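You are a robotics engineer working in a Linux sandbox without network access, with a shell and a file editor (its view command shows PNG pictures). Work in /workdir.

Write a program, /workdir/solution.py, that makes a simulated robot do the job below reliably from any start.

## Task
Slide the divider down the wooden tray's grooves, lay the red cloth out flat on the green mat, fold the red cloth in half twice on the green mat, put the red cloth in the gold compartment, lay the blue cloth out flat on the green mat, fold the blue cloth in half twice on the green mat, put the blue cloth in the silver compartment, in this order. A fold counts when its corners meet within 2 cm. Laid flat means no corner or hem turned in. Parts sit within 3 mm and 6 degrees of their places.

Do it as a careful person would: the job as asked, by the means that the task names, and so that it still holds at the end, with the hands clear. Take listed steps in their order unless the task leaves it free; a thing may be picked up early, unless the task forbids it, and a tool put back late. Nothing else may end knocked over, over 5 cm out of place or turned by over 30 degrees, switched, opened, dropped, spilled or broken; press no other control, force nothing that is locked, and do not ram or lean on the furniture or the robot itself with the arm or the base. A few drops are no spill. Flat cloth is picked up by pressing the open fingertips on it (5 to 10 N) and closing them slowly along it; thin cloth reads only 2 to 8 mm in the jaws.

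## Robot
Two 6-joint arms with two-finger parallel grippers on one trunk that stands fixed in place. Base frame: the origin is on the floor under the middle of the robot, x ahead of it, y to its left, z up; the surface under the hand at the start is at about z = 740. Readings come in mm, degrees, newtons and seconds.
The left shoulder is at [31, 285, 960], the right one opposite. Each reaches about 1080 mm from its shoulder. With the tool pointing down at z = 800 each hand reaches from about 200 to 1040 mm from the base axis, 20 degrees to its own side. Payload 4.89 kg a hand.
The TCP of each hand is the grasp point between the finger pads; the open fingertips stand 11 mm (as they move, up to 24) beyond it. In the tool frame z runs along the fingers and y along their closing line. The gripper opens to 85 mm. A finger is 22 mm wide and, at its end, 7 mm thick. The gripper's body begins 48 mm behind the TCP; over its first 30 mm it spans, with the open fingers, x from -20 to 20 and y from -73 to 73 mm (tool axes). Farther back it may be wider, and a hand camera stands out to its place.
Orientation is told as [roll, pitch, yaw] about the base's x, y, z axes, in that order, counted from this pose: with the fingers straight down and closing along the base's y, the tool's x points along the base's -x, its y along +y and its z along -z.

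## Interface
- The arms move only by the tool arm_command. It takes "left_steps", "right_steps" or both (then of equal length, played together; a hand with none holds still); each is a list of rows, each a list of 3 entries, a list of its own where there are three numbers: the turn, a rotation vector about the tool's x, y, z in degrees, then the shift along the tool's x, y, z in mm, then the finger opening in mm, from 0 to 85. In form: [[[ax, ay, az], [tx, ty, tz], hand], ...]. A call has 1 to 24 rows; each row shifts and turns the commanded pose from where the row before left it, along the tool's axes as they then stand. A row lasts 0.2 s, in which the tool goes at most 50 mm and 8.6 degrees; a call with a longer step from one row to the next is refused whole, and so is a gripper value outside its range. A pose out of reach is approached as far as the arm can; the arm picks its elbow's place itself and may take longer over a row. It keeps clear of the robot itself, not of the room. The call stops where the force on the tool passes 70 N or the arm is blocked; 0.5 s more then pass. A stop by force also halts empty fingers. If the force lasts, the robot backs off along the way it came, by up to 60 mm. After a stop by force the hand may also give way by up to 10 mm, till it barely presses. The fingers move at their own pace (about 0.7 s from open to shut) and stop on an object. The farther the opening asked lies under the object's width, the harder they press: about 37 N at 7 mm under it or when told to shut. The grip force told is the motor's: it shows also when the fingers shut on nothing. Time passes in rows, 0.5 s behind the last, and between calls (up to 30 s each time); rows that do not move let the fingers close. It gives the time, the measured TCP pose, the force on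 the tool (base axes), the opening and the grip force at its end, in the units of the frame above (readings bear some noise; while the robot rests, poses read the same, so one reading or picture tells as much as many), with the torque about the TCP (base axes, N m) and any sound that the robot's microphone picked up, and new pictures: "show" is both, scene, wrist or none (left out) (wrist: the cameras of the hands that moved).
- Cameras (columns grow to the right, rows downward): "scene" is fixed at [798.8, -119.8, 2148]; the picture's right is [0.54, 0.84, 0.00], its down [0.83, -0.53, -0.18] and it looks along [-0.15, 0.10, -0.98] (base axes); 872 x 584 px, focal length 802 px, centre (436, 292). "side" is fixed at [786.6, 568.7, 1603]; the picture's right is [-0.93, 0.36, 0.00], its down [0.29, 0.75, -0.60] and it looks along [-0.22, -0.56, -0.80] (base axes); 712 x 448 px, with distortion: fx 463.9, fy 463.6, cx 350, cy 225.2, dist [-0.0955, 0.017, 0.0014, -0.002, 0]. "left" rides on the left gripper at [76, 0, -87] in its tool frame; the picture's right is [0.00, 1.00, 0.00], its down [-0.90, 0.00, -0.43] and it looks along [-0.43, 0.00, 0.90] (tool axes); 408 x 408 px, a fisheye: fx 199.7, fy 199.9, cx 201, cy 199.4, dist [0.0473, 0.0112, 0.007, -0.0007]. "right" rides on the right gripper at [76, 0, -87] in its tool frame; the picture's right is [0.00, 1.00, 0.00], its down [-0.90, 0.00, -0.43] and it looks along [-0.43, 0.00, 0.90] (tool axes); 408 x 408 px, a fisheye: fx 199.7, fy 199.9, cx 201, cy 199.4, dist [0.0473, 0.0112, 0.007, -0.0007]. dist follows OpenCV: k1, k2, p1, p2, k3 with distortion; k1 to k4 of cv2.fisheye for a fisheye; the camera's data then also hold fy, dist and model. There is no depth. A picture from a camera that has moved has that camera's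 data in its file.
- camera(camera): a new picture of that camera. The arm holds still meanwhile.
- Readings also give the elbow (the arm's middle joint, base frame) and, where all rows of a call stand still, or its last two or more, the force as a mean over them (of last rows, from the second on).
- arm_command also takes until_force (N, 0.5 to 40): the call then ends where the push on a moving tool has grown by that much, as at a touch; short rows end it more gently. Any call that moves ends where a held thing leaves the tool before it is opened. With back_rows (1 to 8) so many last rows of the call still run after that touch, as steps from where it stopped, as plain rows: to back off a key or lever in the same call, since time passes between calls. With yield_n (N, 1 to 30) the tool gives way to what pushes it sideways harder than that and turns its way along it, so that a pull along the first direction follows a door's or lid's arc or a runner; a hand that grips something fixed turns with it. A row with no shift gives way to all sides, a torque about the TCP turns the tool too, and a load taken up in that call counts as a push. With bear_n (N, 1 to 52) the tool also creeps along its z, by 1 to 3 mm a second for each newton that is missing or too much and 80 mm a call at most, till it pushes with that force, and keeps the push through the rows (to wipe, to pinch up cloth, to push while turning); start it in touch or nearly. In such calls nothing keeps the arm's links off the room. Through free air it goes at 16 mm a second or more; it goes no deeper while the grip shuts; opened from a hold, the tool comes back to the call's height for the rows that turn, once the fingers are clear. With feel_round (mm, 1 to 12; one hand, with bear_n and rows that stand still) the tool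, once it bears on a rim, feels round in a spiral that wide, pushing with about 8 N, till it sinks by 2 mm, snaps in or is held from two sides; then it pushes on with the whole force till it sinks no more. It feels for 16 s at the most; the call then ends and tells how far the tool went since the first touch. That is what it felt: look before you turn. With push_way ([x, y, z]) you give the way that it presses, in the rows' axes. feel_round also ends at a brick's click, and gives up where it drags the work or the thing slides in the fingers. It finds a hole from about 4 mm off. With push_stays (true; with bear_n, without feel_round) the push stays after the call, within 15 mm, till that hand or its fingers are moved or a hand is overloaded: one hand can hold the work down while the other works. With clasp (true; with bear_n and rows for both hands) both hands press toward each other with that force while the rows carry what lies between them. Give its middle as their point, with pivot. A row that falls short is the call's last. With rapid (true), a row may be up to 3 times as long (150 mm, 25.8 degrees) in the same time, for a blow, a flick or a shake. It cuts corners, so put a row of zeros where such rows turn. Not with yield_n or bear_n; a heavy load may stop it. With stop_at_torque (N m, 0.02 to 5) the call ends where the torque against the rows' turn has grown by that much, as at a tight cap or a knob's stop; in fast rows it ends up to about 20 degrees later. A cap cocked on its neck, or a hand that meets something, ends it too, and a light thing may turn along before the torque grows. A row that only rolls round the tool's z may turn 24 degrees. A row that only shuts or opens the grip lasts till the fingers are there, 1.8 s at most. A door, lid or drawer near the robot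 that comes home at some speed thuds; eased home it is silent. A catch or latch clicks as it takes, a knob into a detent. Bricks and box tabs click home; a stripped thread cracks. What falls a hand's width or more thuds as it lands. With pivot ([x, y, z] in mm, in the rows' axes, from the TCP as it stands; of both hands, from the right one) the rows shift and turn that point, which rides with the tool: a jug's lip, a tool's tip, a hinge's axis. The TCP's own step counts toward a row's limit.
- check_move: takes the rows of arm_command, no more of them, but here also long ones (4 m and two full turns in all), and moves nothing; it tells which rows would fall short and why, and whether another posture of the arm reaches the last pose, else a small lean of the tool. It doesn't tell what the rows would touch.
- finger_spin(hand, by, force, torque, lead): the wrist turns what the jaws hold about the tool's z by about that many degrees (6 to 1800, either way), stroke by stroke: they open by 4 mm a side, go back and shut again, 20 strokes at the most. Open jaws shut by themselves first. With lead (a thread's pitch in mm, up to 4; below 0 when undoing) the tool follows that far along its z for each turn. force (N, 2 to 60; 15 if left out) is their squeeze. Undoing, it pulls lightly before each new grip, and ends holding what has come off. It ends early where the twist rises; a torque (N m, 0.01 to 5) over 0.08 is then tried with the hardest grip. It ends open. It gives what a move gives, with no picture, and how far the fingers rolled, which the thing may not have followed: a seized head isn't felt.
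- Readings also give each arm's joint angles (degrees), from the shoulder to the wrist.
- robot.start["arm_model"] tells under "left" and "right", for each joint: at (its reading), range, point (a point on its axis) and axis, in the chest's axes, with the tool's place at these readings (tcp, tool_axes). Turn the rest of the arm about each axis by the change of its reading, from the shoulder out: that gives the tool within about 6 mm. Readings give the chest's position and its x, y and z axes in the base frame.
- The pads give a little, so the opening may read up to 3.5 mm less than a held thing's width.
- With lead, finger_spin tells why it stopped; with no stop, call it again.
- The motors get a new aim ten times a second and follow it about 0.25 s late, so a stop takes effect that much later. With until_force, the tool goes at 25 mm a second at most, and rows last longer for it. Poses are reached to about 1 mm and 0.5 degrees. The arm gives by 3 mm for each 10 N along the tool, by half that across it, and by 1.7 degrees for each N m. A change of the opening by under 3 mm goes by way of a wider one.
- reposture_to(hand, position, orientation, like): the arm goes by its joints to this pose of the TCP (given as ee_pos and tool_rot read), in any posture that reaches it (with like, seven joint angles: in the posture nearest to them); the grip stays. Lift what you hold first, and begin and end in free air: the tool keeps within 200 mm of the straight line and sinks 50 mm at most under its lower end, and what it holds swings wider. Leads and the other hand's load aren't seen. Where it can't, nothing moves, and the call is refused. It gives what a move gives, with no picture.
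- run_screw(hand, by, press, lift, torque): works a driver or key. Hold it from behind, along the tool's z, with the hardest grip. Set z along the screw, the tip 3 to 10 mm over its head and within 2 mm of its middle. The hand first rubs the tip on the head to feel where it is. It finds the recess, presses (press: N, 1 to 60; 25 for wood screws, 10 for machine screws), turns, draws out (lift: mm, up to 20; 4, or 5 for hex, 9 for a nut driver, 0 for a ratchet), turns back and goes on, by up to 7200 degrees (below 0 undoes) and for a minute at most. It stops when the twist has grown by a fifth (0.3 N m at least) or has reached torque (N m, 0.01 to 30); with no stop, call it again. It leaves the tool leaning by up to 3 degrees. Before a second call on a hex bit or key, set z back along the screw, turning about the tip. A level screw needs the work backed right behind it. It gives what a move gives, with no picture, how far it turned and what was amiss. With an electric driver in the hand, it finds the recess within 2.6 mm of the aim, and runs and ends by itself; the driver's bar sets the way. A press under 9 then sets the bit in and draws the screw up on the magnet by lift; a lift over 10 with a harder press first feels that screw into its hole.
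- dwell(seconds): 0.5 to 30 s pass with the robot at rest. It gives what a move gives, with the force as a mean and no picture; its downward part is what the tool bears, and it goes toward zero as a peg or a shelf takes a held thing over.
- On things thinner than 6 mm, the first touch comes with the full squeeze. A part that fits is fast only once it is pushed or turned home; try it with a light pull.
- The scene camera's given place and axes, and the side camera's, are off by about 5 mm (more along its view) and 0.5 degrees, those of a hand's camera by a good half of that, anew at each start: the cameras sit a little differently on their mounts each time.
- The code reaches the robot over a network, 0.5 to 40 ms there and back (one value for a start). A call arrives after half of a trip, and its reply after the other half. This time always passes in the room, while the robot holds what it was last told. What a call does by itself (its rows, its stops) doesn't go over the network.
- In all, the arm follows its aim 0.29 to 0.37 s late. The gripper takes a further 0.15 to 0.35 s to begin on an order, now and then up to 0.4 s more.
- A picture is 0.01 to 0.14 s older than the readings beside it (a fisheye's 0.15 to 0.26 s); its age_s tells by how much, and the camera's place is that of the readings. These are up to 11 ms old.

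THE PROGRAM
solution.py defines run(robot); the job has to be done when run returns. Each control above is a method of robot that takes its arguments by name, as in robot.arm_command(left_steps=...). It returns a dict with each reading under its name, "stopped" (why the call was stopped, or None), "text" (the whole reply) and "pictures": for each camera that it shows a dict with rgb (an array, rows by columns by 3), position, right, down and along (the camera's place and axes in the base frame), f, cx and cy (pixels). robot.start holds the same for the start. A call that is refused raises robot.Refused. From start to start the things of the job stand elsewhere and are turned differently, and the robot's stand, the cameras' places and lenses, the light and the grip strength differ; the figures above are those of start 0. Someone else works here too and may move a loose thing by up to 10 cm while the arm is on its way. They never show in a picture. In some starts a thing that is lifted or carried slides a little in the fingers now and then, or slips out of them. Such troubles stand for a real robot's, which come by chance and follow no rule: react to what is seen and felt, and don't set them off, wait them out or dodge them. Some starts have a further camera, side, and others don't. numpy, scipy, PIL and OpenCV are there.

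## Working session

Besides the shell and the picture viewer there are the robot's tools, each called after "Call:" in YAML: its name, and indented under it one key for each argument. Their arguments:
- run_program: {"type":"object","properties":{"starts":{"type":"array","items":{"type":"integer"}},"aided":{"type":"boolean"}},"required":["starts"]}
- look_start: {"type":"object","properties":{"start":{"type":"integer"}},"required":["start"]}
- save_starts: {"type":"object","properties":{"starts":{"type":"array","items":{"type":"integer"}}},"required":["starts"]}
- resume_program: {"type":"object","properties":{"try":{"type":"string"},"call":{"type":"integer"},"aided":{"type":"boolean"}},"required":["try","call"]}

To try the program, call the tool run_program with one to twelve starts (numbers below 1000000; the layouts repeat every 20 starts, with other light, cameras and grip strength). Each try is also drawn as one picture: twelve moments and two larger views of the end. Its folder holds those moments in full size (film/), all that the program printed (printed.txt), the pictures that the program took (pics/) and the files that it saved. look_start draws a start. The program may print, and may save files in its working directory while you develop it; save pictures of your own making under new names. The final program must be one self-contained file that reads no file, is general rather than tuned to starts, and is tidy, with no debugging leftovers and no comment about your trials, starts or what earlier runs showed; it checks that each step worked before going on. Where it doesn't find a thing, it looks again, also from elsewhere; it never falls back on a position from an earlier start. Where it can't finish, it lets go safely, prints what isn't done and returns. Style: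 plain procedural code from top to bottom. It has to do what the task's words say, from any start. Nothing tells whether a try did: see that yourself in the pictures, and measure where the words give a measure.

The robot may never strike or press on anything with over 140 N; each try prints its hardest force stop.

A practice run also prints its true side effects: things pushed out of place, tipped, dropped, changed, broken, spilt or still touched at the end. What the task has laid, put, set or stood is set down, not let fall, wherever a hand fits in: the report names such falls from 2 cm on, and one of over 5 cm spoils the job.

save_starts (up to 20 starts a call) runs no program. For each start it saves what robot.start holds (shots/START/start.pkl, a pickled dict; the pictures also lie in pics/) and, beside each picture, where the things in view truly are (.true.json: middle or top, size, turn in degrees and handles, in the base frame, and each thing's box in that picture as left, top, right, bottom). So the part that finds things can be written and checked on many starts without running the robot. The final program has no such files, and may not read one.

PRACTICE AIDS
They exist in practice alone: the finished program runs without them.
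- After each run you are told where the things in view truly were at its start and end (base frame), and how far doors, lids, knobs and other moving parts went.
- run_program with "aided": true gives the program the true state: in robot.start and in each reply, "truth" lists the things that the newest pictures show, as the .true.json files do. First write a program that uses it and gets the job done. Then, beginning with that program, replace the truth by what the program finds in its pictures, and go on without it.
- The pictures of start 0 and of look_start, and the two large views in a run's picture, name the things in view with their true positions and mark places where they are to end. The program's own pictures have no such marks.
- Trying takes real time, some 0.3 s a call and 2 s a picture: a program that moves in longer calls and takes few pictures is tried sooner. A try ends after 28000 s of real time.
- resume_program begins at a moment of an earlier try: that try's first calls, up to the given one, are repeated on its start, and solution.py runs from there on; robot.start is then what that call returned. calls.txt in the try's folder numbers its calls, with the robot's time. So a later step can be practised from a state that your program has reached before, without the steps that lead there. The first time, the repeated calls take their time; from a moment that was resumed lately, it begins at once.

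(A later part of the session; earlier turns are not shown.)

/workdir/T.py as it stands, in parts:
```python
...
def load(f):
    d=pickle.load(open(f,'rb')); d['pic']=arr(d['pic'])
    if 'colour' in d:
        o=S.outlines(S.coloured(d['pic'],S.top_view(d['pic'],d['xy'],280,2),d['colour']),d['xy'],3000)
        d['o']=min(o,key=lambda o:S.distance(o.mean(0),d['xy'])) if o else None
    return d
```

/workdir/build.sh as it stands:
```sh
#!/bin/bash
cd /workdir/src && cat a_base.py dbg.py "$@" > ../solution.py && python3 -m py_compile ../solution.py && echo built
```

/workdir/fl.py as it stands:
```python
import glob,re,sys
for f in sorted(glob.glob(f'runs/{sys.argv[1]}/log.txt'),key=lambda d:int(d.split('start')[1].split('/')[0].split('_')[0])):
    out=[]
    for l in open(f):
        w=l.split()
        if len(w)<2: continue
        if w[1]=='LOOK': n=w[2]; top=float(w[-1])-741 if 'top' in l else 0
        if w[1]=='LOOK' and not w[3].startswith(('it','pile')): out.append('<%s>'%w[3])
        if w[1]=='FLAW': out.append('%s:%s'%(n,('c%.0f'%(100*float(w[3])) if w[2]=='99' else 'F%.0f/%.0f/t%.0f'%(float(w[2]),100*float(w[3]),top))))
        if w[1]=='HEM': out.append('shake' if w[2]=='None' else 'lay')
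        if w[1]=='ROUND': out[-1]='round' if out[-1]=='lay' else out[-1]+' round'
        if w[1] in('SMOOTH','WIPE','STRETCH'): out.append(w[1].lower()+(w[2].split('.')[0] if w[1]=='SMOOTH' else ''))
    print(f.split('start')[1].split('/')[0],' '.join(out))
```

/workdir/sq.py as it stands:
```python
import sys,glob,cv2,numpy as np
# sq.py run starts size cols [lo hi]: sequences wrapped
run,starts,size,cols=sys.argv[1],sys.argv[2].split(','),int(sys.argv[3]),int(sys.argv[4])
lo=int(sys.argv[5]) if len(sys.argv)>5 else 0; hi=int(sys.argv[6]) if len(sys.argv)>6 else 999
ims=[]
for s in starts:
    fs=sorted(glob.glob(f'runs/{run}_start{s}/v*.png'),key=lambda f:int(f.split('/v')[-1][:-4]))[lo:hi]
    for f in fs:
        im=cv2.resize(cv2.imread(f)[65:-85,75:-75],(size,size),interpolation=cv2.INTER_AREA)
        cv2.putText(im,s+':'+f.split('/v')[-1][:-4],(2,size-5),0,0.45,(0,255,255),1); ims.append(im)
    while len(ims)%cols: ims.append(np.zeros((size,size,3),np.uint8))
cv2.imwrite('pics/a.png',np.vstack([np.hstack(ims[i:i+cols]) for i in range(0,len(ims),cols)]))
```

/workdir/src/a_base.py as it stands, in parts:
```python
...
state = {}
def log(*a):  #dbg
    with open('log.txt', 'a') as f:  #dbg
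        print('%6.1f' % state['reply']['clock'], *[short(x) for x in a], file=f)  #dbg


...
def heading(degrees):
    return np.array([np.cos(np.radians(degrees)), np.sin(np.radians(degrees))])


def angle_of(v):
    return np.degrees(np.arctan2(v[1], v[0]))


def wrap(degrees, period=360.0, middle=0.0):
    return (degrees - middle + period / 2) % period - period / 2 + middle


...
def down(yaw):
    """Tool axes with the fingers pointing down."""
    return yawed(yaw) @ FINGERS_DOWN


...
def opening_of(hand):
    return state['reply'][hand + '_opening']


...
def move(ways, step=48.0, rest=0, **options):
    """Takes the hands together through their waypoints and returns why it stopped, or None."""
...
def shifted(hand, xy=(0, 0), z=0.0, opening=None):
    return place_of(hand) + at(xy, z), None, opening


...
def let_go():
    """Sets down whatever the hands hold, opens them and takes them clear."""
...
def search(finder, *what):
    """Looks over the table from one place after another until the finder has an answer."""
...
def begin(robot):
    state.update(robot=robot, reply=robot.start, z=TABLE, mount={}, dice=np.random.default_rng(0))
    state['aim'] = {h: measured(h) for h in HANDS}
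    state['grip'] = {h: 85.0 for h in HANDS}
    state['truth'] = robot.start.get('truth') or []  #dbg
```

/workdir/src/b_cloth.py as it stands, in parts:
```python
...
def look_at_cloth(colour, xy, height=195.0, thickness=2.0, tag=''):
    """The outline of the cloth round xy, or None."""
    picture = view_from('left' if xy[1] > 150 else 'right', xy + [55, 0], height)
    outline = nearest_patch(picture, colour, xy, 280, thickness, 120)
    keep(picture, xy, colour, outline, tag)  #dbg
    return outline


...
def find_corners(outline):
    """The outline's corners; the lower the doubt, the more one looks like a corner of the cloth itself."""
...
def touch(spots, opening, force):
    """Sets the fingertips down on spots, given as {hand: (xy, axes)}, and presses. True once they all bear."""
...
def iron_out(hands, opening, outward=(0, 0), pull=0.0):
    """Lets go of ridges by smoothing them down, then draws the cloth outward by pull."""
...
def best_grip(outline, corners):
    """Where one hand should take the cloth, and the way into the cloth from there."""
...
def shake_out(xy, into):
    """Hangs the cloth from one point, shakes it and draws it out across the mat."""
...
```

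View /workdir/pics/a.png

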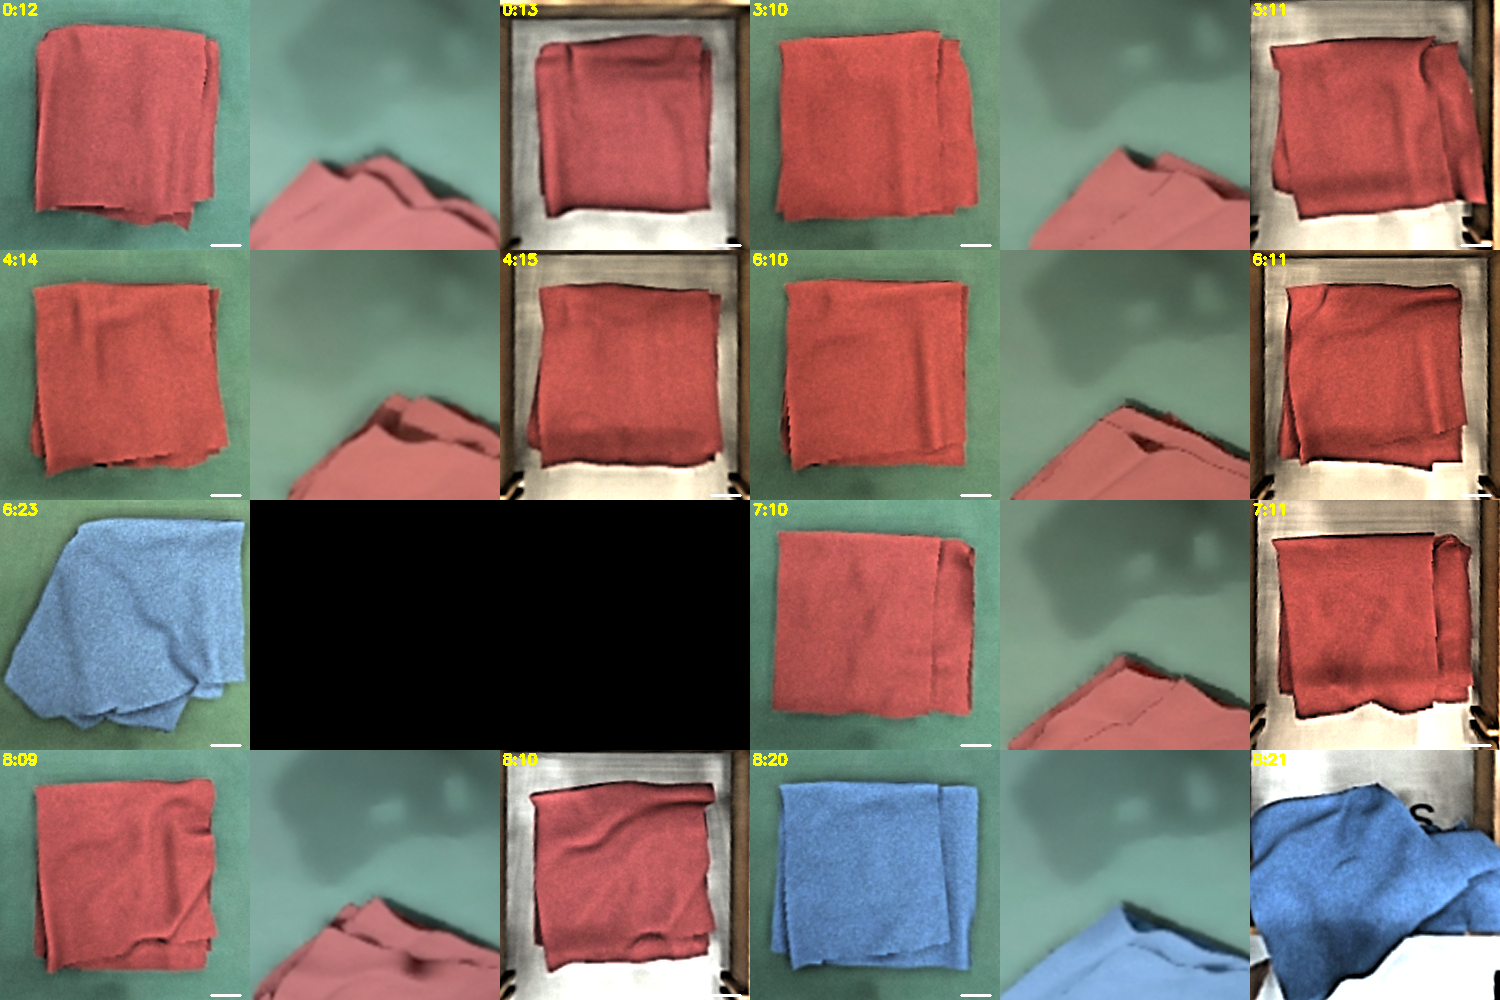

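```bash
cd /workdir; cat > li.py <<'E'
import sys,glob,pickle,cv2,numpy as np
ims=[]
for d in sorted(glob.glob('runs/'+sys.argv[1]),key=lambda d:int(d.split('start')[1].split('_')[0])):
    P=sorted(glob.glob(d+'/c*_pinched_left.png')); F=sorted(glob.glob(d+'/s*_lifted.pkl'))
    for p,f in zip(P,F):
        im=pickle.load(open(f,'rb'))['pic']['rgb'][160:310,126:276,::-1]
        im=cv2.resize((255*(im/255.)**0.65).astype(np.uint8),(290,290),interpolation=cv2.INTER_CUBIC)
        cv2.putText(im,d.split('start')[1],(2,16),0,0.6,(0,255,255),2)
        ims.append(np.hstack([cv2.resize(cv2.imread(p),(290,290))[:,40:250],im]))
while len(ims)%3: ims.append(ims[0]*0)
cv2.imwrite('pics/a.png',np.vstack([np.hstack(ims[i:i+3]) for i in range(0,len(ims),3)]))
E
python3 li.py '016_*'; grep -h -A12 "VARIANT shift1" runs/016_*/log.txt | grep -E "shift1|MOMENT" | cut -c1-150
```

```text
 205.3 VARIANT shift1 8
 212.1 MOMENT [[[0.06, 0.1, 0.03], [-1.6, 0.3, 7.4]], [[-0.04, 0.09, 0.02], [-0.6, -0.5, 6.9]]]
 163.0 VARIANT shift1 5
 169.9 MOMENT [[[0.02, 0.02, 0.03], [-1.4, 1.7, 6.6]], [[-0.04, 0.04, -0.01], [-1.8, -0.9, 6.9]]]
 253.5 VARIANT shift1 5
 260.3 MOMENT [[[0.02, 0.04, 0.02], [-0.9, 0.2, 6.8]], [[-0.07, 0.12, -0.01], [-0.3, -1.2, 7.0]]]
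 156.3 VARIANT shift1 8
 163.3 MOMENT [[[0.07, 0.0, 0.0], [-0.7, 0.0, 6.9]], [[0.01, -0.03, 0.01], [-1.0, -0.7, 7.0]]]
 409.3 VARIANT shift1 5
 416.2 MOMENT [[[0.01, 0.03, 0.03], [-1.1, 0.4, 6.8]], [[-0.03, 0.07, 0.0], [-2.6, -0.9, 8.7]]]
 165.0 VARIANT shift1 8
 171.8 MOMENT [[[0.0, 0.12, -0.02], [-0.2, 1.0, 6.7]], [[-0.03, 0.02, 0.02], [-1.6, 0.3, 7.2]]]
 157.5 VARIANT shift1 5
 164.5 MOMENT [[[0.04, 0.02, -0.03], [-1.6, -0.1, 7.5]], [[-0.04, 0.05, 0.03], [-0.5, -1.5, 6.2]]]
 400.4 VARIANT shift1 8
 407.2 MOMENT [[[0.02, 0.04, -0.01], [-2.0, 1.8, 5.7]], [[0.02, 0.11, 0.01], [-1.9, -0.4, 9.2]]]
 155.3 VARIANT shift1 5
 162.5 MOMENT [[[0.05, 0.08, 0.01], [-1.3, 0.9, 6.7]], [[0.01, 0.07, 0.0], [-0.6, -0.2, 6.2]]]
```

View /workdir/pics/a.png

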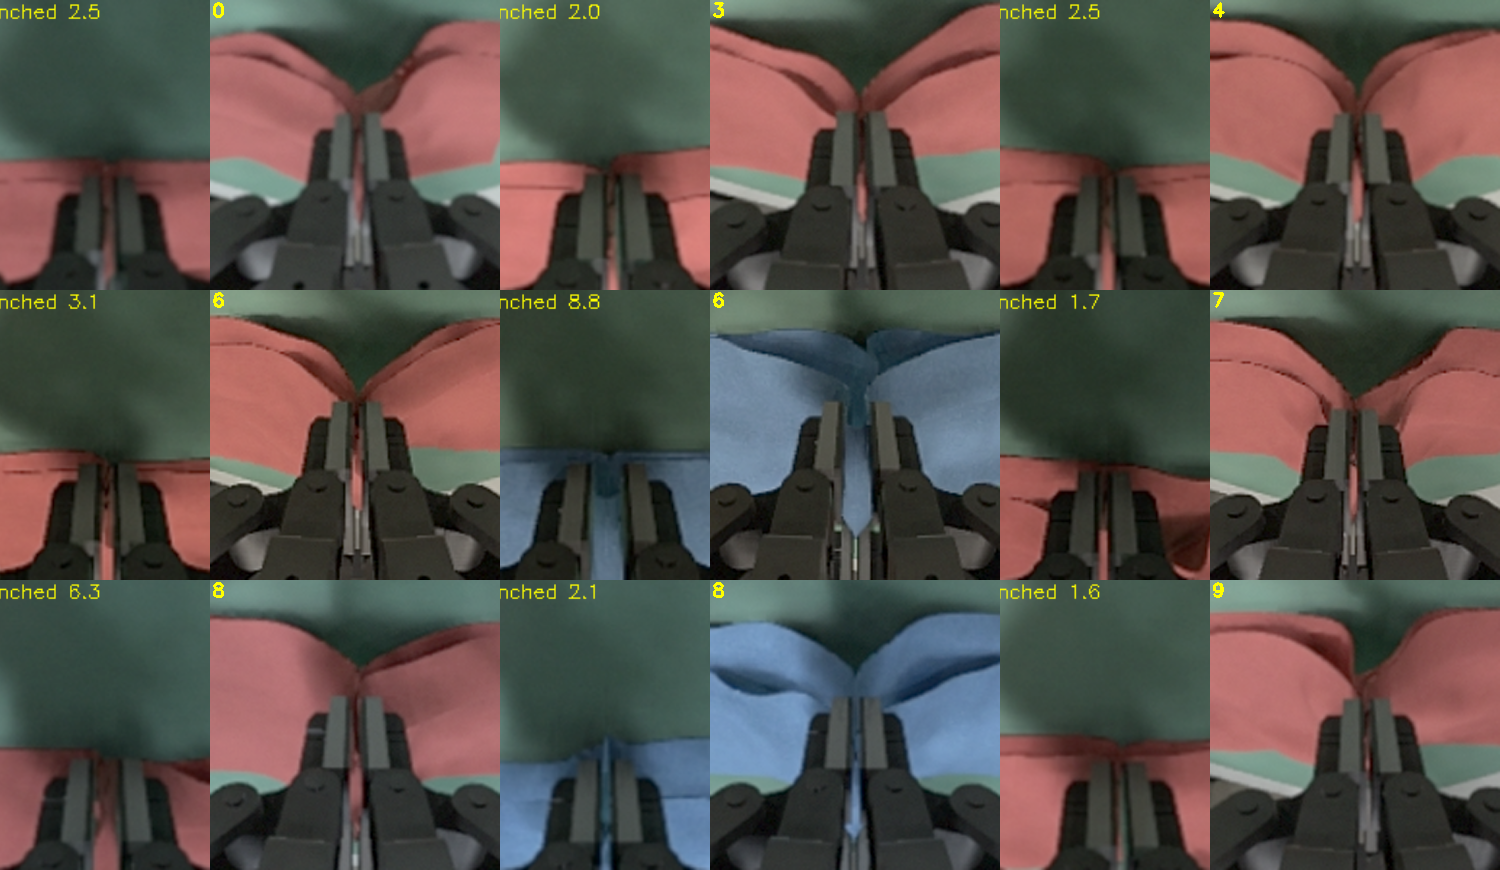

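```bash
cd /workdir; grep -h -A1 "LOOK.*once" runs/016_start{0,3,4,6,7,8,9}/log.txt | grep -v "^--" | cut -c1-170; python3 st.py '016_*' once 3 1.7 0 12; python3 fl.py '016_*' | cut -c1-420; python3 sl.py 016 | tail -12
```

```text
 237.9 LOOK 10 once area 32483.6 box [263.6, 132.6] mid [620.8, 18.4] top 755.0
 237.9 MEASURES 126.4 257.4 stray [3.9, 6.2, 2.3, 1.2] blunt [1.2, 0.4, 8.9, 4.1] askew 5.6 sides [256.9, 129.4, 258.0, 123.5]
 191.2 LOOK 8 once area 32694.7 box [259.6, 135.1] mid [610.7, 14.9] top 755.0
 191.2 MEASURES 128.3 255.2 stray [4.5, 2.3, 3.5, 2.2] blunt [1.8, 1.6, 6.4, 3.7] askew 5.8 sides [253.5, 132.0, 256.9, 124.6]
 286.3 LOOK 12 once area 32996.3 box [264.5, 137.9] mid [621.9, 22.0] top 756.0
 286.3 MEASURES 128.5 257.0 stray [4.5, 3.1, 2.4, 6.8] blunt [3.0, 1.9, 4.3, 8.2] askew 1.4 sides [256.7, 122.6, 257.3, 134.5]
 182.8 LOOK 8 once area 32894.4 box [267.8, 131.5] mid [614.1, 21.9] top 755.0
 182.8 MEASURES 126.5 260.4 stray [3.1, 1.0, 1.1, 7.9] blunt [0.5, 0.7, 1.3, 9.7] askew 3.5 sides [256.6, 123.8, 264.2, 129.3]
 447.0 LOOK 21 once area 32498.9 box [260.2, 128.7] mid [617.5, 22.1] top 752.0
 447.0 MEASURES 127.1 255.7 stray [1.3, 2.2, 1.8, 2.0] blunt [1.1, 0.6, 2.6, 3.4] askew 0.552 sides [253.6, 126.5, 257.7, 127.8]
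 195.1 LOOK 8 once area 34607.4 box [258.8, 140.6] mid [625.4, 23.8] top 753.0
 195.1 MEASURES 136.1 254.4 stray [2.5, 2.7, 3.1, 1.3] blunt [0.2, 1.7, 2.2, 2.4] askew 5.3 sides [254.0, 136.4, 254.7, 135.8]
 190.0 LOOK 7 once area 31963.2 box [259.4, 128.0] mid [617.7, 20.1] top 755.0
 190.0 MEASURES 125.0 256.1 stray [1.0, 1.6, 3.4, 1.3] blunt [2.0, 0.1, 4.4, 4.7] askew 0.993 sides [254.0, 123.7, 258.1, 126.4]
 426.1 LOOK 18 once area 35326.3 box [267.8, 140.3] mid [621.5, 21.8] top 751.0
 426.1 MEASURES 137.1 258.0 stray [1.3, 4.4, 2.9, 4.9] blunt [3.7, 0.5, 3.5, 6.6] askew 1.2 sides [255.3, 135.1, 260.7, 139.1]
 187.3 LOOK 7 once area 32309.3 box [263.4, 128.0] mid [615.6, 21.9] top 756.0
 187.3 MEASURES 125.3 258.2 stray [2.2, 1.3, 4.0, 5.4] blunt [1.3, 1.2, 7.7, 6.7] askew 1.2 sides [253.8, 126.9, 262.7, 123.9]
9
0 2:c20 shake 3:c51 round 4:c51 lay 5:c51 lay 6:c86 smooth70 7:F25/95/t19 lay 8:F37/90/t21 smooth75 9:F5/97/t12 <once> <after> <again> <stowed> 15:c24 shake 16:c37 shake 17:c38 shake 18:c44 lay 19:c51 lay 20:F21/89/t20 smooth53 21:F10/94/t13 lay
1 2:c20 shake 3:c35 shake 4:c47 lay 5:F29/92/t20 smooth75 6:F32/98/t11 round 7:F30/96/t12 lay 8:F30/91/t21 lay 9:F29/91/t23 lay 10:c88 smooth75 11:F33/98/t9 round 12:F33/96/t13 lay 13:c87 smooth75 14:F33/97/t11 lay 15:F30/88/t25 smooth75 16:F32/98/t12 round 17:F30/97/t13 lay 18:F28/90/t25 smooth75 19:F32/98/t13 lay 20:F30/95/t14 lay 21:F30/91/t25 smooth75 22:F31/98/t14 lay
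2 2:c20 shake 3:c40 shake 4:c68 lay 5:c86 smooth63 6:F18/96/t27 lay 7:F18/94/t26 round 8:F24/93/t26 lay 9:c86 smooth75 10:F19/95/t12 lay 11:F18/90/t14 lay 12:F18/91/t15 round 13:F17/94/t14 lay 14:c86 round 15:F19/92/t14 lay 16:F18/93/t14 smooth75 17:F18/96/t9 lay 18:F18/92/t13 smooth75 19:F18/97/t9 lay 20:c85 smooth75
3 2:c20 shake 3:c33 lay 4:c85 smooth54 5:F41/90/t19 lay 6:F7/96/t10 smooth75 7:F6/98/t9 <once> <after> <again> <stowed> 13:c24 shake 14:c42 lay 15:c44 lay 16:c45 lay 17:c48 lay 18:c63 shake 19:c46 lay
4 2:c20 shake 3:c38 shake 4:c45 lay 5:c64 round 6:c63 lay 7:c64 lay 8:c88 round 9:F32/92/t12 lay 10:F20/91/t21 smooth75 11:F7/98/t11 <once> <after> <again> <stowed> 17:c24 shake 18:c48 lay 19:c49 lay 20:c52 lay 21:c56 round
5 2:c19 shake 3:c31 shake 4:c36 lay 5:c53 lay 6:c74 lay 7:c74 lay 8:c73 lay 9:c69 lay 10:c65 lay 11:c65 shake 12:c30 shake 13:c31 shake 14:c19 shake 15:c25 lay
6 2:c20 shake 3:c43 lay 4:c84 smooth56 5:F29/91/t26 lay 6:F29/89/t21 smooth75 7:F5/99/t10 <once> <after> <again> <stowed> 13:c24 shake 15:c26 shake 16:c29 shake 17:c62 round 18:c62 lay 19:F22/90/t22 smooth75 20:F6/99/t11 <once> <after> <again> 24:c33 lay
7 2:c20 shake 3:c47 lay 4:c73 round 5:c72 lay 6:F11/94/t14 smooth75 7:F5/98/t11 <once> <after> <again> <stowed> 13:c25 shake 15:c26 shake 16:c28 lay 17:c28 lay 18:c34 lay 19:c64 lay 20:c87 smooth75 21:F28/96/t12 lay
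8 2:c20 shake 3:c40 lay 4:c76 lay 5:F26/90/t19 smooth75 6:F8/97/t13 <once> <after> <again> <stowed> 12:c24 shake 13:c41 lay 14:c70 round 15:c69 lay 16:c87 smooth75 17:F8/100/t10 <once> <after> <again> <stowed> 23:c26 shake
9 2:c19 shake 3:c42 lay 4:c52 lay 5:F8/96/t12 smooth75 6:F4/98/t11 <once> <after> <again> 10:c29 lay 11:c28 lay 12:c26 lay 13:c35 lay 14:c34 shake 15:c34 lay 16:c43 lay 17:c44 lay 18:c39 lay 19:c49 lay
10 2:c20 shake 3:c35 shake 4:c40 shake 5:c35 lay 6:c74 round 7:c79 lay 8:F24/89/t20 round 9:F30/89/t21 lay 10:c88 round 11:c81 lay 12:c86 lay 13:c88 smooth57 14:F14/96/t23 lay 15:F26/89/t23 smooth75 16:F13/98/t10 lay 17:c85 smooth75 18:F13/98/t12 round 19:F24/92/t19 lay
11 2:c20 shake 3:c38 lay 4:c81 smooth47 5:c85 lay 6:c76 lay 7:c81 smooth47 8:c86 lay 9:c82 round 10:c82 lay 11:c77 round 12:c81 lay 13:c74 lay 14:c76 lay 15:c73 lay 16:c76 lay 17:c76 lay 18:c84 smooth75 19:F12/94/t14 lay 20:c87 smooth75
016 grips 128 missed 15 lost 0
  weak(<10N) 0 strut 5 thin 6
```

View /workdir/pics/a.png

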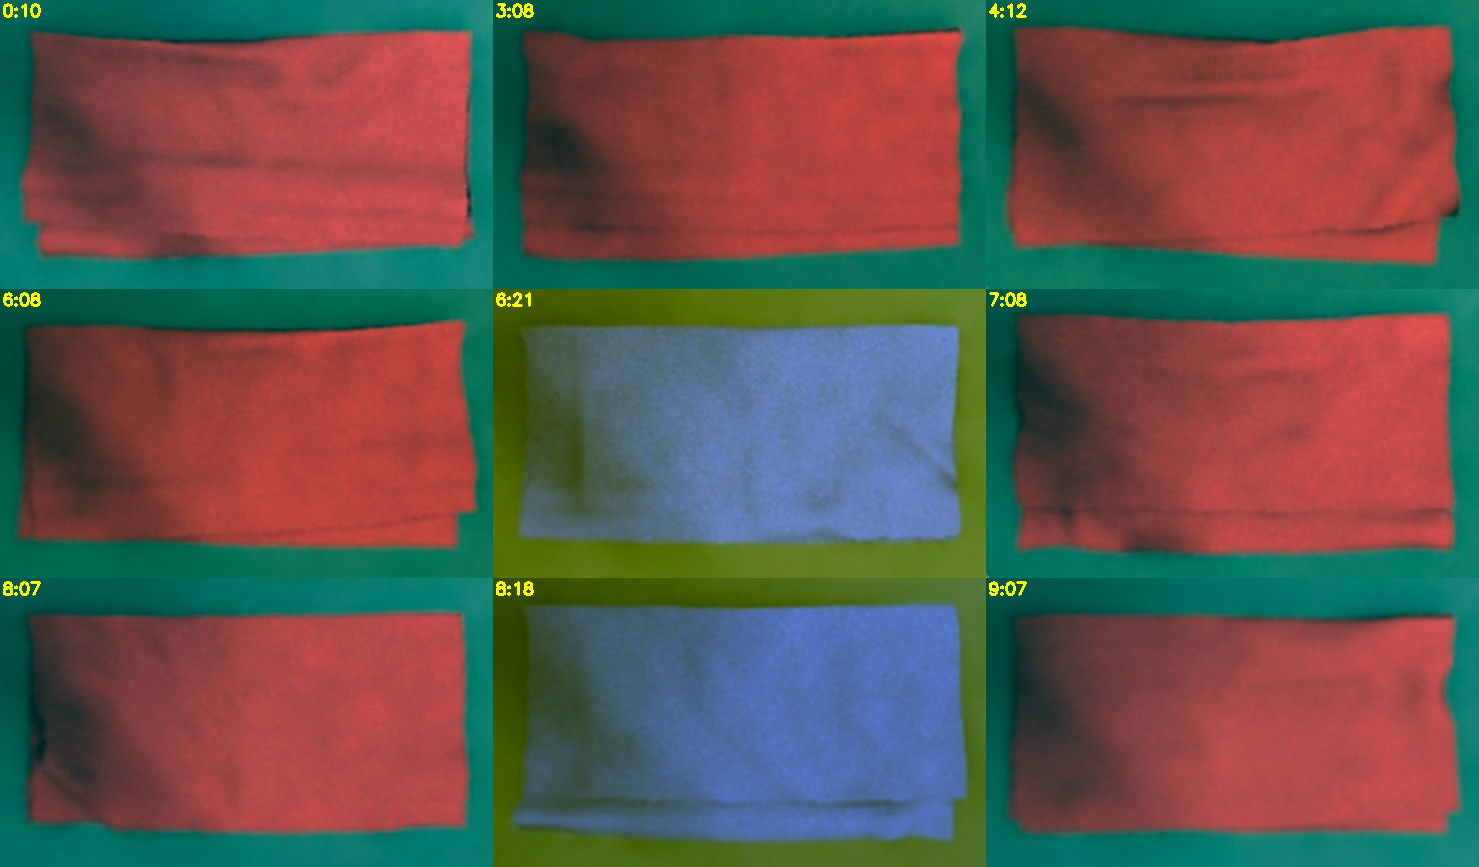

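```bash
cd /workdir; python3 sq.py 016 1,2,11,10 150 10 2 22
```

```text
(no output)
```

View /workdir/pics/a.png

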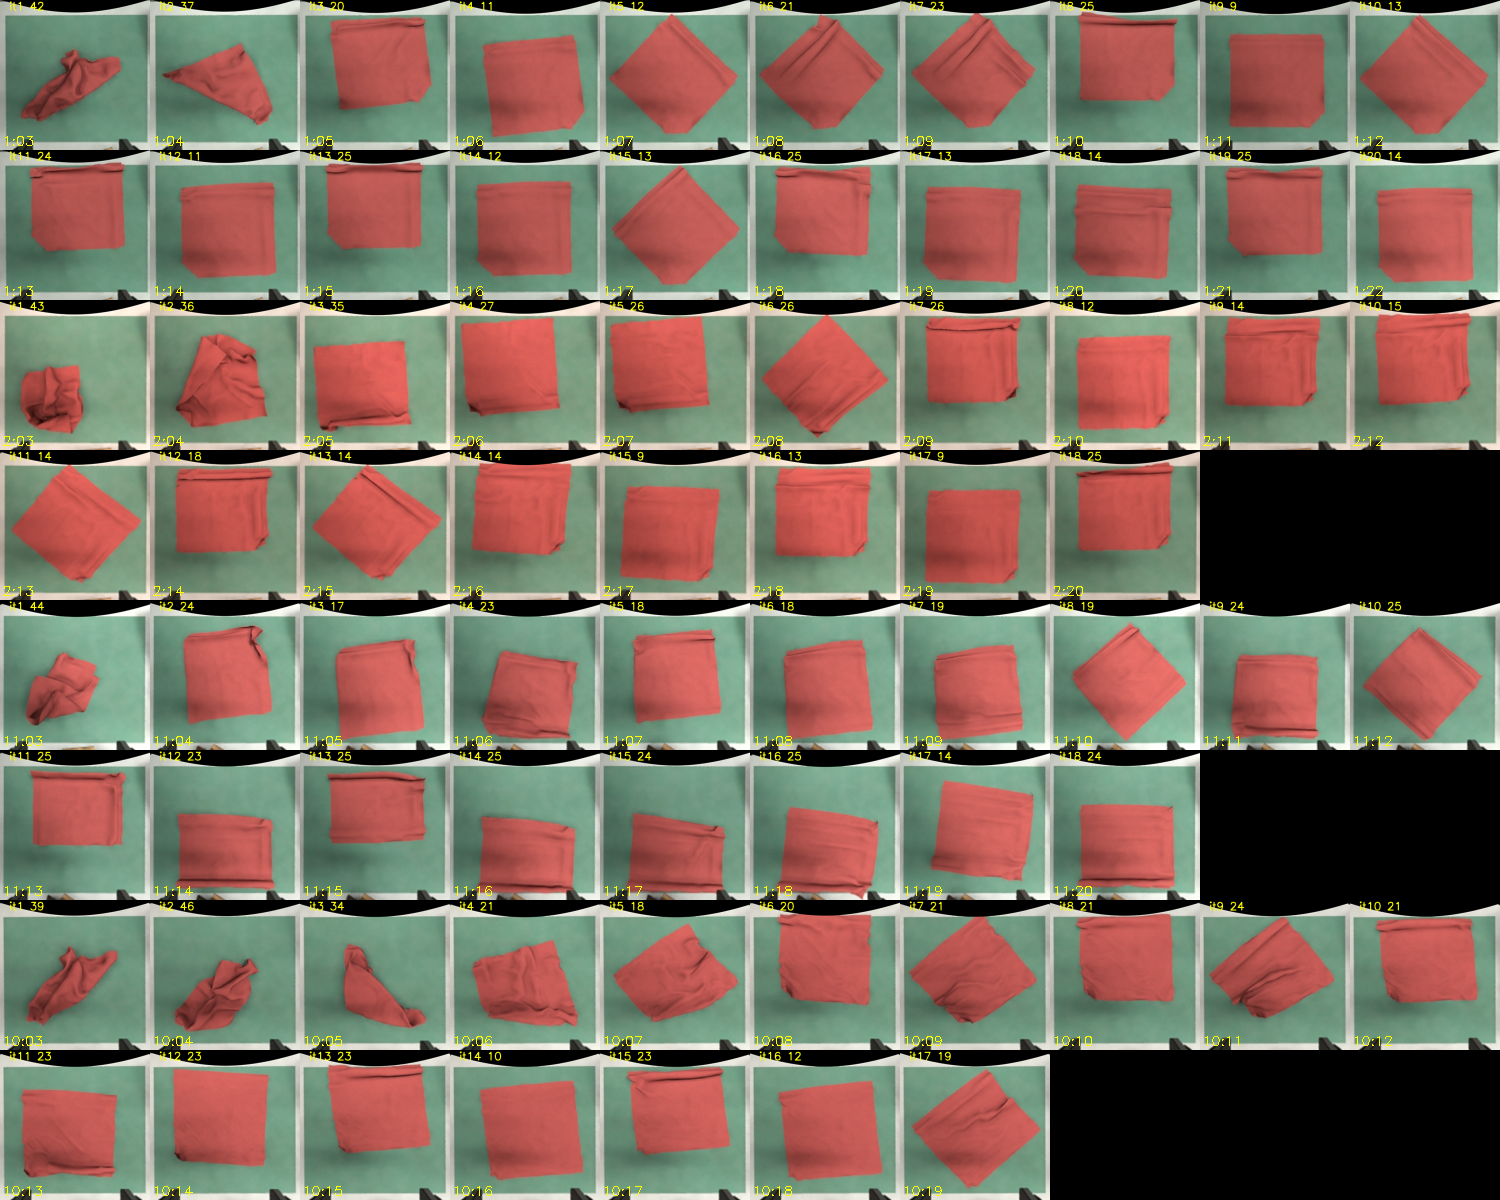

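```bash
cd /workdir; cat > gs.py <<'E'
import glob,re,sys,collections,numpy as np
H=collections.defaultdict(collections.Counter); SQ=[]
for run in sys.argv[1:]:
  for f in glob.glob(f'runs/{run}_*/log.txt'):
    L=open(f).read().splitlines(); cov=0; kind='?'; var={}
    for i,l in enumerate(L):
        w=l.split()
        if len(w)<2: continue
        if w[1]=='FLAW': cov=float(w[3])
        if w[1]=='HEM': kind='shake' if w[2]=='None' else 'lay'
        if w[1]=='VARIANT':
            var[w[2]]=w[3]
            if w[2] in('shift1','opening1'): kind='fold1'
            if w[2]=='opening2': kind='fold2'
            if w[2]=='opening3': kind='stow'
        if w[1]=='SQUEEZE': SQ.append(l[7:])
        if w[1]=='MOMENT': op=[float(x) for x in re.findall(r' o([\d.-]+) g',L[i-1])]
        if w[1]=='PINCH' and '[' in l:
            os_=eval(re.search(r'\[.*?\]',l)[0])
            for o,o0 in zip(os_,op):
                r='miss' if o<0.8 else 'one' if o<1.45 else 'strut' if o>5.5 else 'ok'
                H[(kind,'flat' if cov>0.7 else 'heap',int(round(o0/7)*7))][r]+=1
                for k in ('last','shut','press'):
                    if k in var: H[(k,var[k],0)][r]+=1
for k in sorted(H,key=str): print(k,dict(H[k]))
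print(len(SQ),SQ[:6])
E
python3 gs.py 016; python3 fl.py '015_*' | cut -c1-330 | sed 's/\/t[0-9]*//g; s/ [0-9]*:/ /g'
```

```text
('fold1', 'flat', 42) {'strut': 3, 'ok': 15}
('fold2', 'flat', 35) {'ok': 4}
('fold2', 'flat', 42) {'ok': 12, 'strut': 2}
('last', '12', 0) {'ok': 122, 'one': 6, 'strut': 5, 'miss': 8}
('last', '5.5', 0) {'ok': 103, 'strut': 4, 'miss': 11, 'one': 13}
('lay', 'flat', 28) {'ok': 77, 'one': 4, 'miss': 6, 'strut': 1}
('lay', 'flat', 35) {'ok': 4}
('lay', 'heap', 28) {'ok': 62, 'miss': 9, 'one': 12, 'strut': 1}
('lay', 'heap', 35) {'ok': 6}
('lay', 'heap', 42) {'miss': 1, 'ok': 3}
('shake', 'heap', 28) {'ok': 1}
('shake', 'heap', 35) {'ok': 25, 'one': 3, 'miss': 3, 'strut': 1}
('shake', 'heap', 42) {'ok': 3}
('stow', 'flat', 28) {'ok': 3, 'strut': 1}
('stow', 'flat', 35) {'ok': 10}
86 ['SQUEEZE 4.5 [[2.9, 9.7]] [[2.5, 40.0]]', 'SQUEEZE 4.5 [[4.2, 9.6]] [[2.7, 41.4]]', 'SQUEEZE 4.5 [[2.2, 7.4], [3.7, 7.4]] [[1.8, 41.0], [2.3, 40.7]]', 'SQUEEZE 4.5 [[2.2, 7.8]] [[2.1, 41.4]]', 'SQUEEZE 4.5 [[6.2, 4.3]] [[6.2, 4.4]]', 'SQUEEZE 6 [[6.2, 4.4]] [[6.2, 3.9]]']
0 c20 shake c30 lay c66 lay c85 smooth75 F25/93 lay F23/91 lay c86 smooth75 F19/96 lay F19/93 smooth75 F6/98 <once> <after>
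1 c20 shake c52 lay c48 lay c36 lay c85 smooth52 F29/92 lay F25/89 smooth75 F17/95 lay F21/92 smooth75 F5/98 <once> <after> <after> <again> c28 lay c38 lay F25/90 smooth48 F5/97 <once> <after>
2 c20 shake c42 lay c43 lay c52 round c52 lay c52 lay c39 lay c56 round c60 lay F23/90 smooth75 F9/97 lay F12/94 smooth75 F8/98 <once> <after> <again> <stowed> c24 shake
3 c20 shake c35 lay c84 smooth30 c86 round c86 lay F8/96 smooth75 F5/97 <once> <after> <again> <again> <stowed> c24 shake c45 lay F20/93 smooth64 F8/99 <once> <after> <again> <stowed>
4 c20 shake c42 shake c46 lay c74 round c79 lay c82 smooth75 F9/97 lay F15/94 smooth75 F8/97 <once> <after> <after> <again> c29 lay c57 lay c86 smooth75 F13/95 lay F33/89 smooth75 F11/96 lay
5 c19 shake c40 lay c46 lay c36 shake c42 lay c65 lay c36 shake c37 lay c55 lay c85 round c85 lay c47 shake c46 shake c62 round
6 c20 shake c40 shake c45 lay c65 round c69 lay c72 lay F30/90 smooth44 F29/96 round F34/92 lay c32 lay c32 shake c29 lay c29 lay c55 shake c55 lay c70 round c71 lay
7 c20 shake c51 lay c73 lay F12/94 smooth75 F12/97 lay F11/96 smooth75 F6/98 <once> <after> <after> <after> <again> <stowed> c24 shake c27 shake c29 shake c37 lay
8 c20 shake c44 lay c72 lay F22/91 smooth35 F11/96 lay c87 smooth75 F9/97 lay F12/94 smooth75 F5/97 <once> <after> <after> <after> c45 lay c46 lay c42 shake c44 lay F15/94 smooth47
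9 c19 shake c44 lay c81 smooth50 c86 lay F23/90 smooth75 F6/97 <once> <after> c37 lay c39 lay c51 lay c76 round c79 lay c84 smooth75 c87 lay c80 smooth75 c87 lay
10 c20 shake c36 shake c49 lay c43 shake c43 lay c76 lay F26/89 smooth75 F8/97 <once> <after> <again> c27 lay c62 round c62 round c62 lay c86 smooth75 F8/96 <once> <after> <again> <stowed>
13 c20 shake c34 shake c50 round c52 shake c62 round c61 lay c75 lay c86 smooth75 F7/98 <once> <after> <after> <again> <stowed> c24 shake c26 shake c37 lay
```

```bash
cd /workdir/src; cat > e17.py <<'E'


def run(robot):
    begin(robot)
    state.update(z=741.0, mat=np.array([614.0, 15.0]), tray=(np.array([614.0, 330.0]), heading(0)), missed=[], dropped=np.zeros(2), tries=0)
    h = 'right'
    outline = look_at_cloth('red', np.array([553.0, -291.0]), 170)
    shake_out(*best_grip(outline, find_corners(outline)))
    outline = look_at_cloth('red', state['mat'])
    corners = sorted(find_corners(outline), key=lambda c: c['doubt'])
    def G(): return (opening_of(h), state['reply'][h + '_gripper_force'])
    for k, (last, order) in enumerate([(5.5, 1.5), (5.5, 1.0), (5.5, 0.5), (5.5, 0.1), (12, 1.0), (12, 0.3), (8, 0.6)]):
        c = corners[k % 2]
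        xy = c['tip'] + c['into'] * 40
        if not touch({h: (xy, down(wrap(angle_of(c['into']) + 90, 180, 30)))}, 34, 7): continue
        stages = [*np.linspace(34, last, round((34 - last) / 5.5) + 1)[1:]]
        move({h: [(None, None, s) for s in stages]}, bear_n=7); a = G()
        move({h: [(None, None, order)]}, bear_n=7); b = G()
        move({h: [shifted(h, z=20)]}, rest=2); d = G()
        print(last, order, a, b, d)
        move({h: [shifted(h, z=-20)]})
        state['grip'][h] = 0
        iron_out([h], 34)
    let_go()
E
cd ..; ./build.sh c_tray.py b_cloth.py e17.py
```

```text
built
```

Call:
run_program:
  starts: [0,1,2]

```text
start 0: the program ran to its end; ended at 166 s after 90 calls; force stops 0; side effects: none; picture: runs/017_start0/film.png
truly, at the start (base frame, mm): dark divider middle [853.0, 51.0, 767.0], turned -119.0 degrees; red cloth middle [553.0, -291.0, 758.0]; green mat top [614.0, 15.0, 741.0], turned -90.0 degrees; gold compartment top [527.0, 330.0, 745.0], turned -90.0 degrees; blue cloth middle [728.0, -291.0, 757.0]; silver compartment top [701.0, 330.0, 745.0], turned -90.0 degrees; wooden cloth tray middle [614.0, 330.0, 760.0], turned -90.0 degrees; scrap tray middle [649.0, -510.0, 751.0], turned -90.0 degrees; knurled filter nut middle [639.0, -660.0, 847.0], turned -90.0 degrees; filter cover middle [639.0, -660.0, 802.0], turned -90.0 degrees; clogged cartridge middle [534.0, -560.0, 763.0], turned -90.0 degrees; purple case middle [589.0, 495.0, 753.0], turned -97.0 degrees; white case middle [679.0, 490.0, 753.0], turned -85.0 degrees; filter leaflet middle [948.0, -660.0, 873.0], turned -90.0 degrees; slotted block middle [853.0, 51.0, 747.0], turned -119.0 degrees
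truly, at the end (base frame, mm): dark divider middle [853.0, 51.0, 767.0], turned -119.0 degrees; red cloth middle [623.0, -3.0, 753.0]; green mat top [614.0, 15.0, 741.0], turned -90.0 degrees; gold compartment top [527.0, 330.0, 745.0], turned -90.0 degrees; blue cloth middle [728.0, -291.0, 757.0]; silver compartment top [701.0, 330.0, 745.0], turned -90.0 degrees; purple case middle [589.0, 495.0, 753.0], turned -97.0 degrees; clogged cartridge middle [534.0, -560.0, 763.0], turned -90.0 degrees; wooden cloth tray middle [614.0, 330.0, 760.0], turned -90.0 degrees; scrap tray middle [649.0, -510.0, 751.0], turned -90.0 degrees; white case middle [679.0, 490.0, 753.0], turned -85.0 degrees; mailer right front ear middle [506.0, 580.0, 741.0], turned to 0.0 degrees (shut 90.0, open 0.0); knurled filter nut middle [639.0, -660.0, 847.0], turned -90.0 degrees; mailer right side middle [582.0, 580.0, 741.0], turned to 0.0 degrees (shut 90.0, open 0.0); filter cover middle [639.0, -660.0, 802.0], turned -90.0 degrees; mailer right back ear middle [657.0, 580.0, 741.0], turned to 0.0 degrees (shut 90.0, open 0.0)
truly, parts that move: mailer right front ear turns from 90 (shut) to 0 (open) degrees: 0 at the start, 0 to 0 on the way, 0 at the end; mailer right side turns from 90 (shut) to 0 (open) degrees: 0 at the start, 0 to 0 on the way, 0 at the end; mailer right back ear turns from 90 (shut) to 0 (open) degrees: 0 at the start, 0 to 0 on the way, 0 at the end; mailer right lid wing turns from 90 (shut) to 0 (open) degrees: 0 at the start, 0 to 0 on the way, 0 at the end; mailer front wall turns from 90 (shut) to 0 (open) degrees: -0 at the start, -0 to -0 on the way, -0 at the end; mailer wall top turns from 90 (shut) to 0 (open) degrees: -0 at the start, -0 to -0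 on the way, -0 at the end; mailer inner wall turns from 90 (shut) to 0 (open) degrees: -0 at the start, -0 to -0 on the way, -0 at the end
5.5 1.5 (5.8, 3.5) (2.6, 36.6) (2.3, 36.6)
5.5 1.0 (5.1, 2.9) (1.5, 36.3) (1.5, 37.2)
5.5 0.5 (4.4, 4.5) (4.4, 4.2) (4.4, 3.9)
5.5 0.1 (3.2, 2.3) (0.1, 29.9) (0.1, 29.5)
12 1.0 (11.2, 1.0) (3.4, 12.3) (3.4, 11.4)
12 0.3 (10.6, 1.4) (1.7, 36.8) (1.7, 36.9)
8 0.6 (7.9, 2.7) (2.8, 23.2) (2.8, 22.4)

start 1: the program ran to its end; ended at 179 s after 95 calls; force stops 0; side effects: none; picture: runs/017_start1/film.png
truly, at the start (base frame, mm): dark divider middle [840.0, 78.0, 767.0], turned -72.0 degrees; red cloth middle [553.0, -291.0, 758.0]; green mat top [614.0, 15.0, 741.0], turned -90.0 degrees; gold compartment top [527.0, 330.0, 745.0], turned -90.0 degrees; blue cloth middle [729.0, -291.0, 757.0]; silver compartment top [701.0, 330.0, 745.0], turned -90.0 degrees; scrap tray middle [649.0, -510.0, 751.0], turned -90.0 degrees; wooden cloth tray middle [614.0, 330.0, 760.0], turned -90.0 degrees; clogged cartridge middle [534.0, -560.0, 763.0], turned -90.0 degrees; knurled filter nut middle [639.0, -660.0, 847.0], turned -90.0 degrees; filter cover middle [639.0, -660.0, 802.0], turned -90.0 degrees; purple case middle [589.0, 495.0, 753.0], turned -97.0 degrees; slotted block middle [840.0, 78.0, 747.0], turned -72.0 degrees
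truly, at the end (base frame, mm): dark divider middle [840.0, 78.0, 767.0], turned -72.0 degrees; red cloth middle [668.0, -39.0, 755.0]; green mat top [614.0, 15.0, 741.0], turned -90.0 degrees; gold compartment top [527.0, 330.0, 745.0], turned -90.0 degrees; blue cloth middle [729.0, -291.0, 757.0]; silver compartment top [701.0, 330.0, 745.0], turned -90.0 degrees; purple case middle [589.0, 495.0, 753.0], turned -97.0 degrees; clogged cartridge middle [534.0, -560.0, 763.0], turned -90.0 degrees; wooden cloth tray middle [614.0, 330.0, 760.0], turned -90.0 degrees; scrap tray middle [649.0, -510.0, 751.0], turned -90.0 degrees; white case middle [679.0, 490.0, 753.0], turned -85.0 degrees; mailer right front ear middle [506.0, 580.0, 741.0], turned to 0.0 degrees (shut 90.0, open 0.0); knurled filter nut middle [639.0, -660.0, 847.0], turned -90.0 degrees; mailer right side middle [582.0, 580.0, 741.0], turned to 0.0 degrees (shut 90.0, open 0.0); filter cover middle [639.0, -660.0, 802.0], turned -90.0 degrees; mailer right back ear middle [657.0, 580.0, 741.0], turned to 0.0 degrees (shut 90.0, open 0.0)
truly, parts that move: mailer right front ear turns from 90 (shut) to 0 (open) degrees: 0 at the start, 0 to 0 on the way, 0 at the end; mailer right side turns from 90 (shut) to 0 (open) degrees: 0 at the start, 0 to 0 on the way, 0 at the end; mailer right back ear turns from 90 (shut) to 0 (open) degrees: 0 at the start, 0 to 0 on the way, 0 at the end; mailer right lid wing turns from 90 (shut) to 0 (open) degrees: 0 at the start, 0 to 0 on the way, 0 at the end; mailer front wall turns from 90 (shut) to 0 (open) degrees: -0 at the start, -0 to -0 on the way, -0 at the end; mailer wall top turns from 90 (shut) to 0 (open) degrees: -0 at the start, -0 to -0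 on the way, -0 at the end; mailer inner wall turns from 90 (shut) to 0 (open) degrees: -0 at the start, -0 to -0 on the way, -0 at the end
5.5 1.5 (4.6, 1.1) (2.2, 20.7) (2.2, 20.6)
5.5 1.0 (5.2, 0.0) (2.2, 21.1) (2.2, 20.2)
5.5 0.5 (5.4, 1.3) (1.8, 21.1) (1.8, 20.9)
5.5 0.1 (5.6, 1.6) (1.3, 20.4) (1.3, 20.4)
12 1.0 (11.3, 1.2) (2.4, 4.1) (2.0, 2.8)
12 0.3 (11.8, 1.8) (2.6, 7.2) (2.1, 7.1)
8 0.6 (7.5, 0.9) (1.9, 13.2) (1.9, 12.8)

start 2: the program ran to its end; ended at 168 s after 90 calls; force stops 0; side effects: none; picture: runs/017_start2/film.png
truly, at the start (base frame, mm): dark divider middle [830.0, 71.0, 767.0], turned -85.0 degrees; red cloth middle [553.0, -291.0, 758.0]; green mat top [614.0, 15.0, 741.0], turned -90.0 degrees; gold compartment top [527.0, 330.0, 745.0], turned -90.0 degrees; blue cloth middle [728.0, -291.0, 757.0]; silver compartment top [701.0, 330.0, 745.0], turned -90.0 degrees; wooden cloth tray middle [614.0, 330.0, 760.0], turned -90.0 degrees; scrap tray middle [649.0, -510.0, 751.0], turned -90.0 degrees; clogged cartridge middle [534.0, -560.0, 763.0], turned -90.0 degrees; knurled filter nut middle [639.0, -660.0, 847.0], turned -90.0 degrees; filter cover middle [639.0, -660.0, 802.0], turned -90.0 degrees; purple case middle [589.0, 495.0, 753.0], turned -97.0 degrees
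truly, at the end (base frame, mm): dark divider middle [830.0, 71.0, 767.0], turned -85.0 degrees; red cloth middle [641.0, 6.0, 750.0]; green mat top [614.0, 15.0, 741.0], turned -90.0 degrees; gold compartment top [527.0, 330.0, 745.0], turned -90.0 degrees; blue cloth middle [728.0, -291.0, 757.0]; silver compartment top [701.0, 330.0, 745.0], turned -90.0 degrees; purple case middle [589.0, 495.0, 753.0], turned -97.0 degrees; clogged cartridge middle [534.0, -560.0, 763.0], turned -90.0 degrees; wooden cloth tray middle [614.0, 330.0, 760.0], turned -90.0 degrees; scrap tray middle [649.0, -510.0, 751.0], turned -90.0 degrees; white case middle [679.0, 490.0, 753.0], turned -85.0 degrees; mailer right front ear middle [506.0, 580.0, 741.0], turned to 0.0 degrees (shut 90.0, open 0.0); knurled filter nut middle [639.0, -660.0, 847.0], turned -90.0 degrees; mailer right side middle [582.0, 580.0, 741.0], turned to 0.0 degrees (shut 90.0, open 0.0); filter cover middle [639.0, -660.0, 802.0], turned -90.0 degrees; mailer right back ear middle [657.0, 580.0, 741.0], turned to 0.0 degrees (shut 90.0, open 0.0)
truly, parts that move: mailer right front ear turns from 90 (shut) to 0 (open) degrees: 0 at the start, 0 to 0 on the way, 0 at the end; mailer right side turns from 90 (shut) to 0 (open) degrees: 0 at the start, 0 to 0 on the way, 0 at the end; mailer right back ear turns from 90 (shut) to 0 (open) degrees: 0 at the start, 0 to 0 on the way, 0 at the end; mailer right lid wing turns from 90 (shut) to 0 (open) degrees: 0 at the start, 0 to 0 on the way, 0 at the end; mailer front wall turns from 90 (shut) to 0 (open) degrees: -0 at the start, -0 to -0 on the way, -0 at the end; mailer wall top turns from 90 (shut) to 0 (open) degrees: -0 at the start, -0 to -0 on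 the way, -0 at the end; mailer inner wall turns from 90 (shut) to 0 (open) degrees: -0 at the start, -0 to -0 on the way, -0 at the end
5.5 1.5 (4.4, 0.8) (1.7, 20.7) (1.7, 21.0)
5.5 1.0 (4.7, 3.3) (4.2, 1.7) (2.0, 21.0)
5.5 0.5 (5.1, 0.1) (2.1, 20.6) (2.1, 20.8)
5.5 0.1 (2.3, 12.6) (2.0, 20.8) (2.0, 20.9)
12 1.0 (10.4, 0.9) (2.1, 2.9) (2.1, 2.3)
12 0.3 (11.5, 1.4) (2.7, 2.6) (2.4, 3.1)
8 0.6 (5.9, 0.8) (2.0, 19.8) (2.0, 19.8)
```

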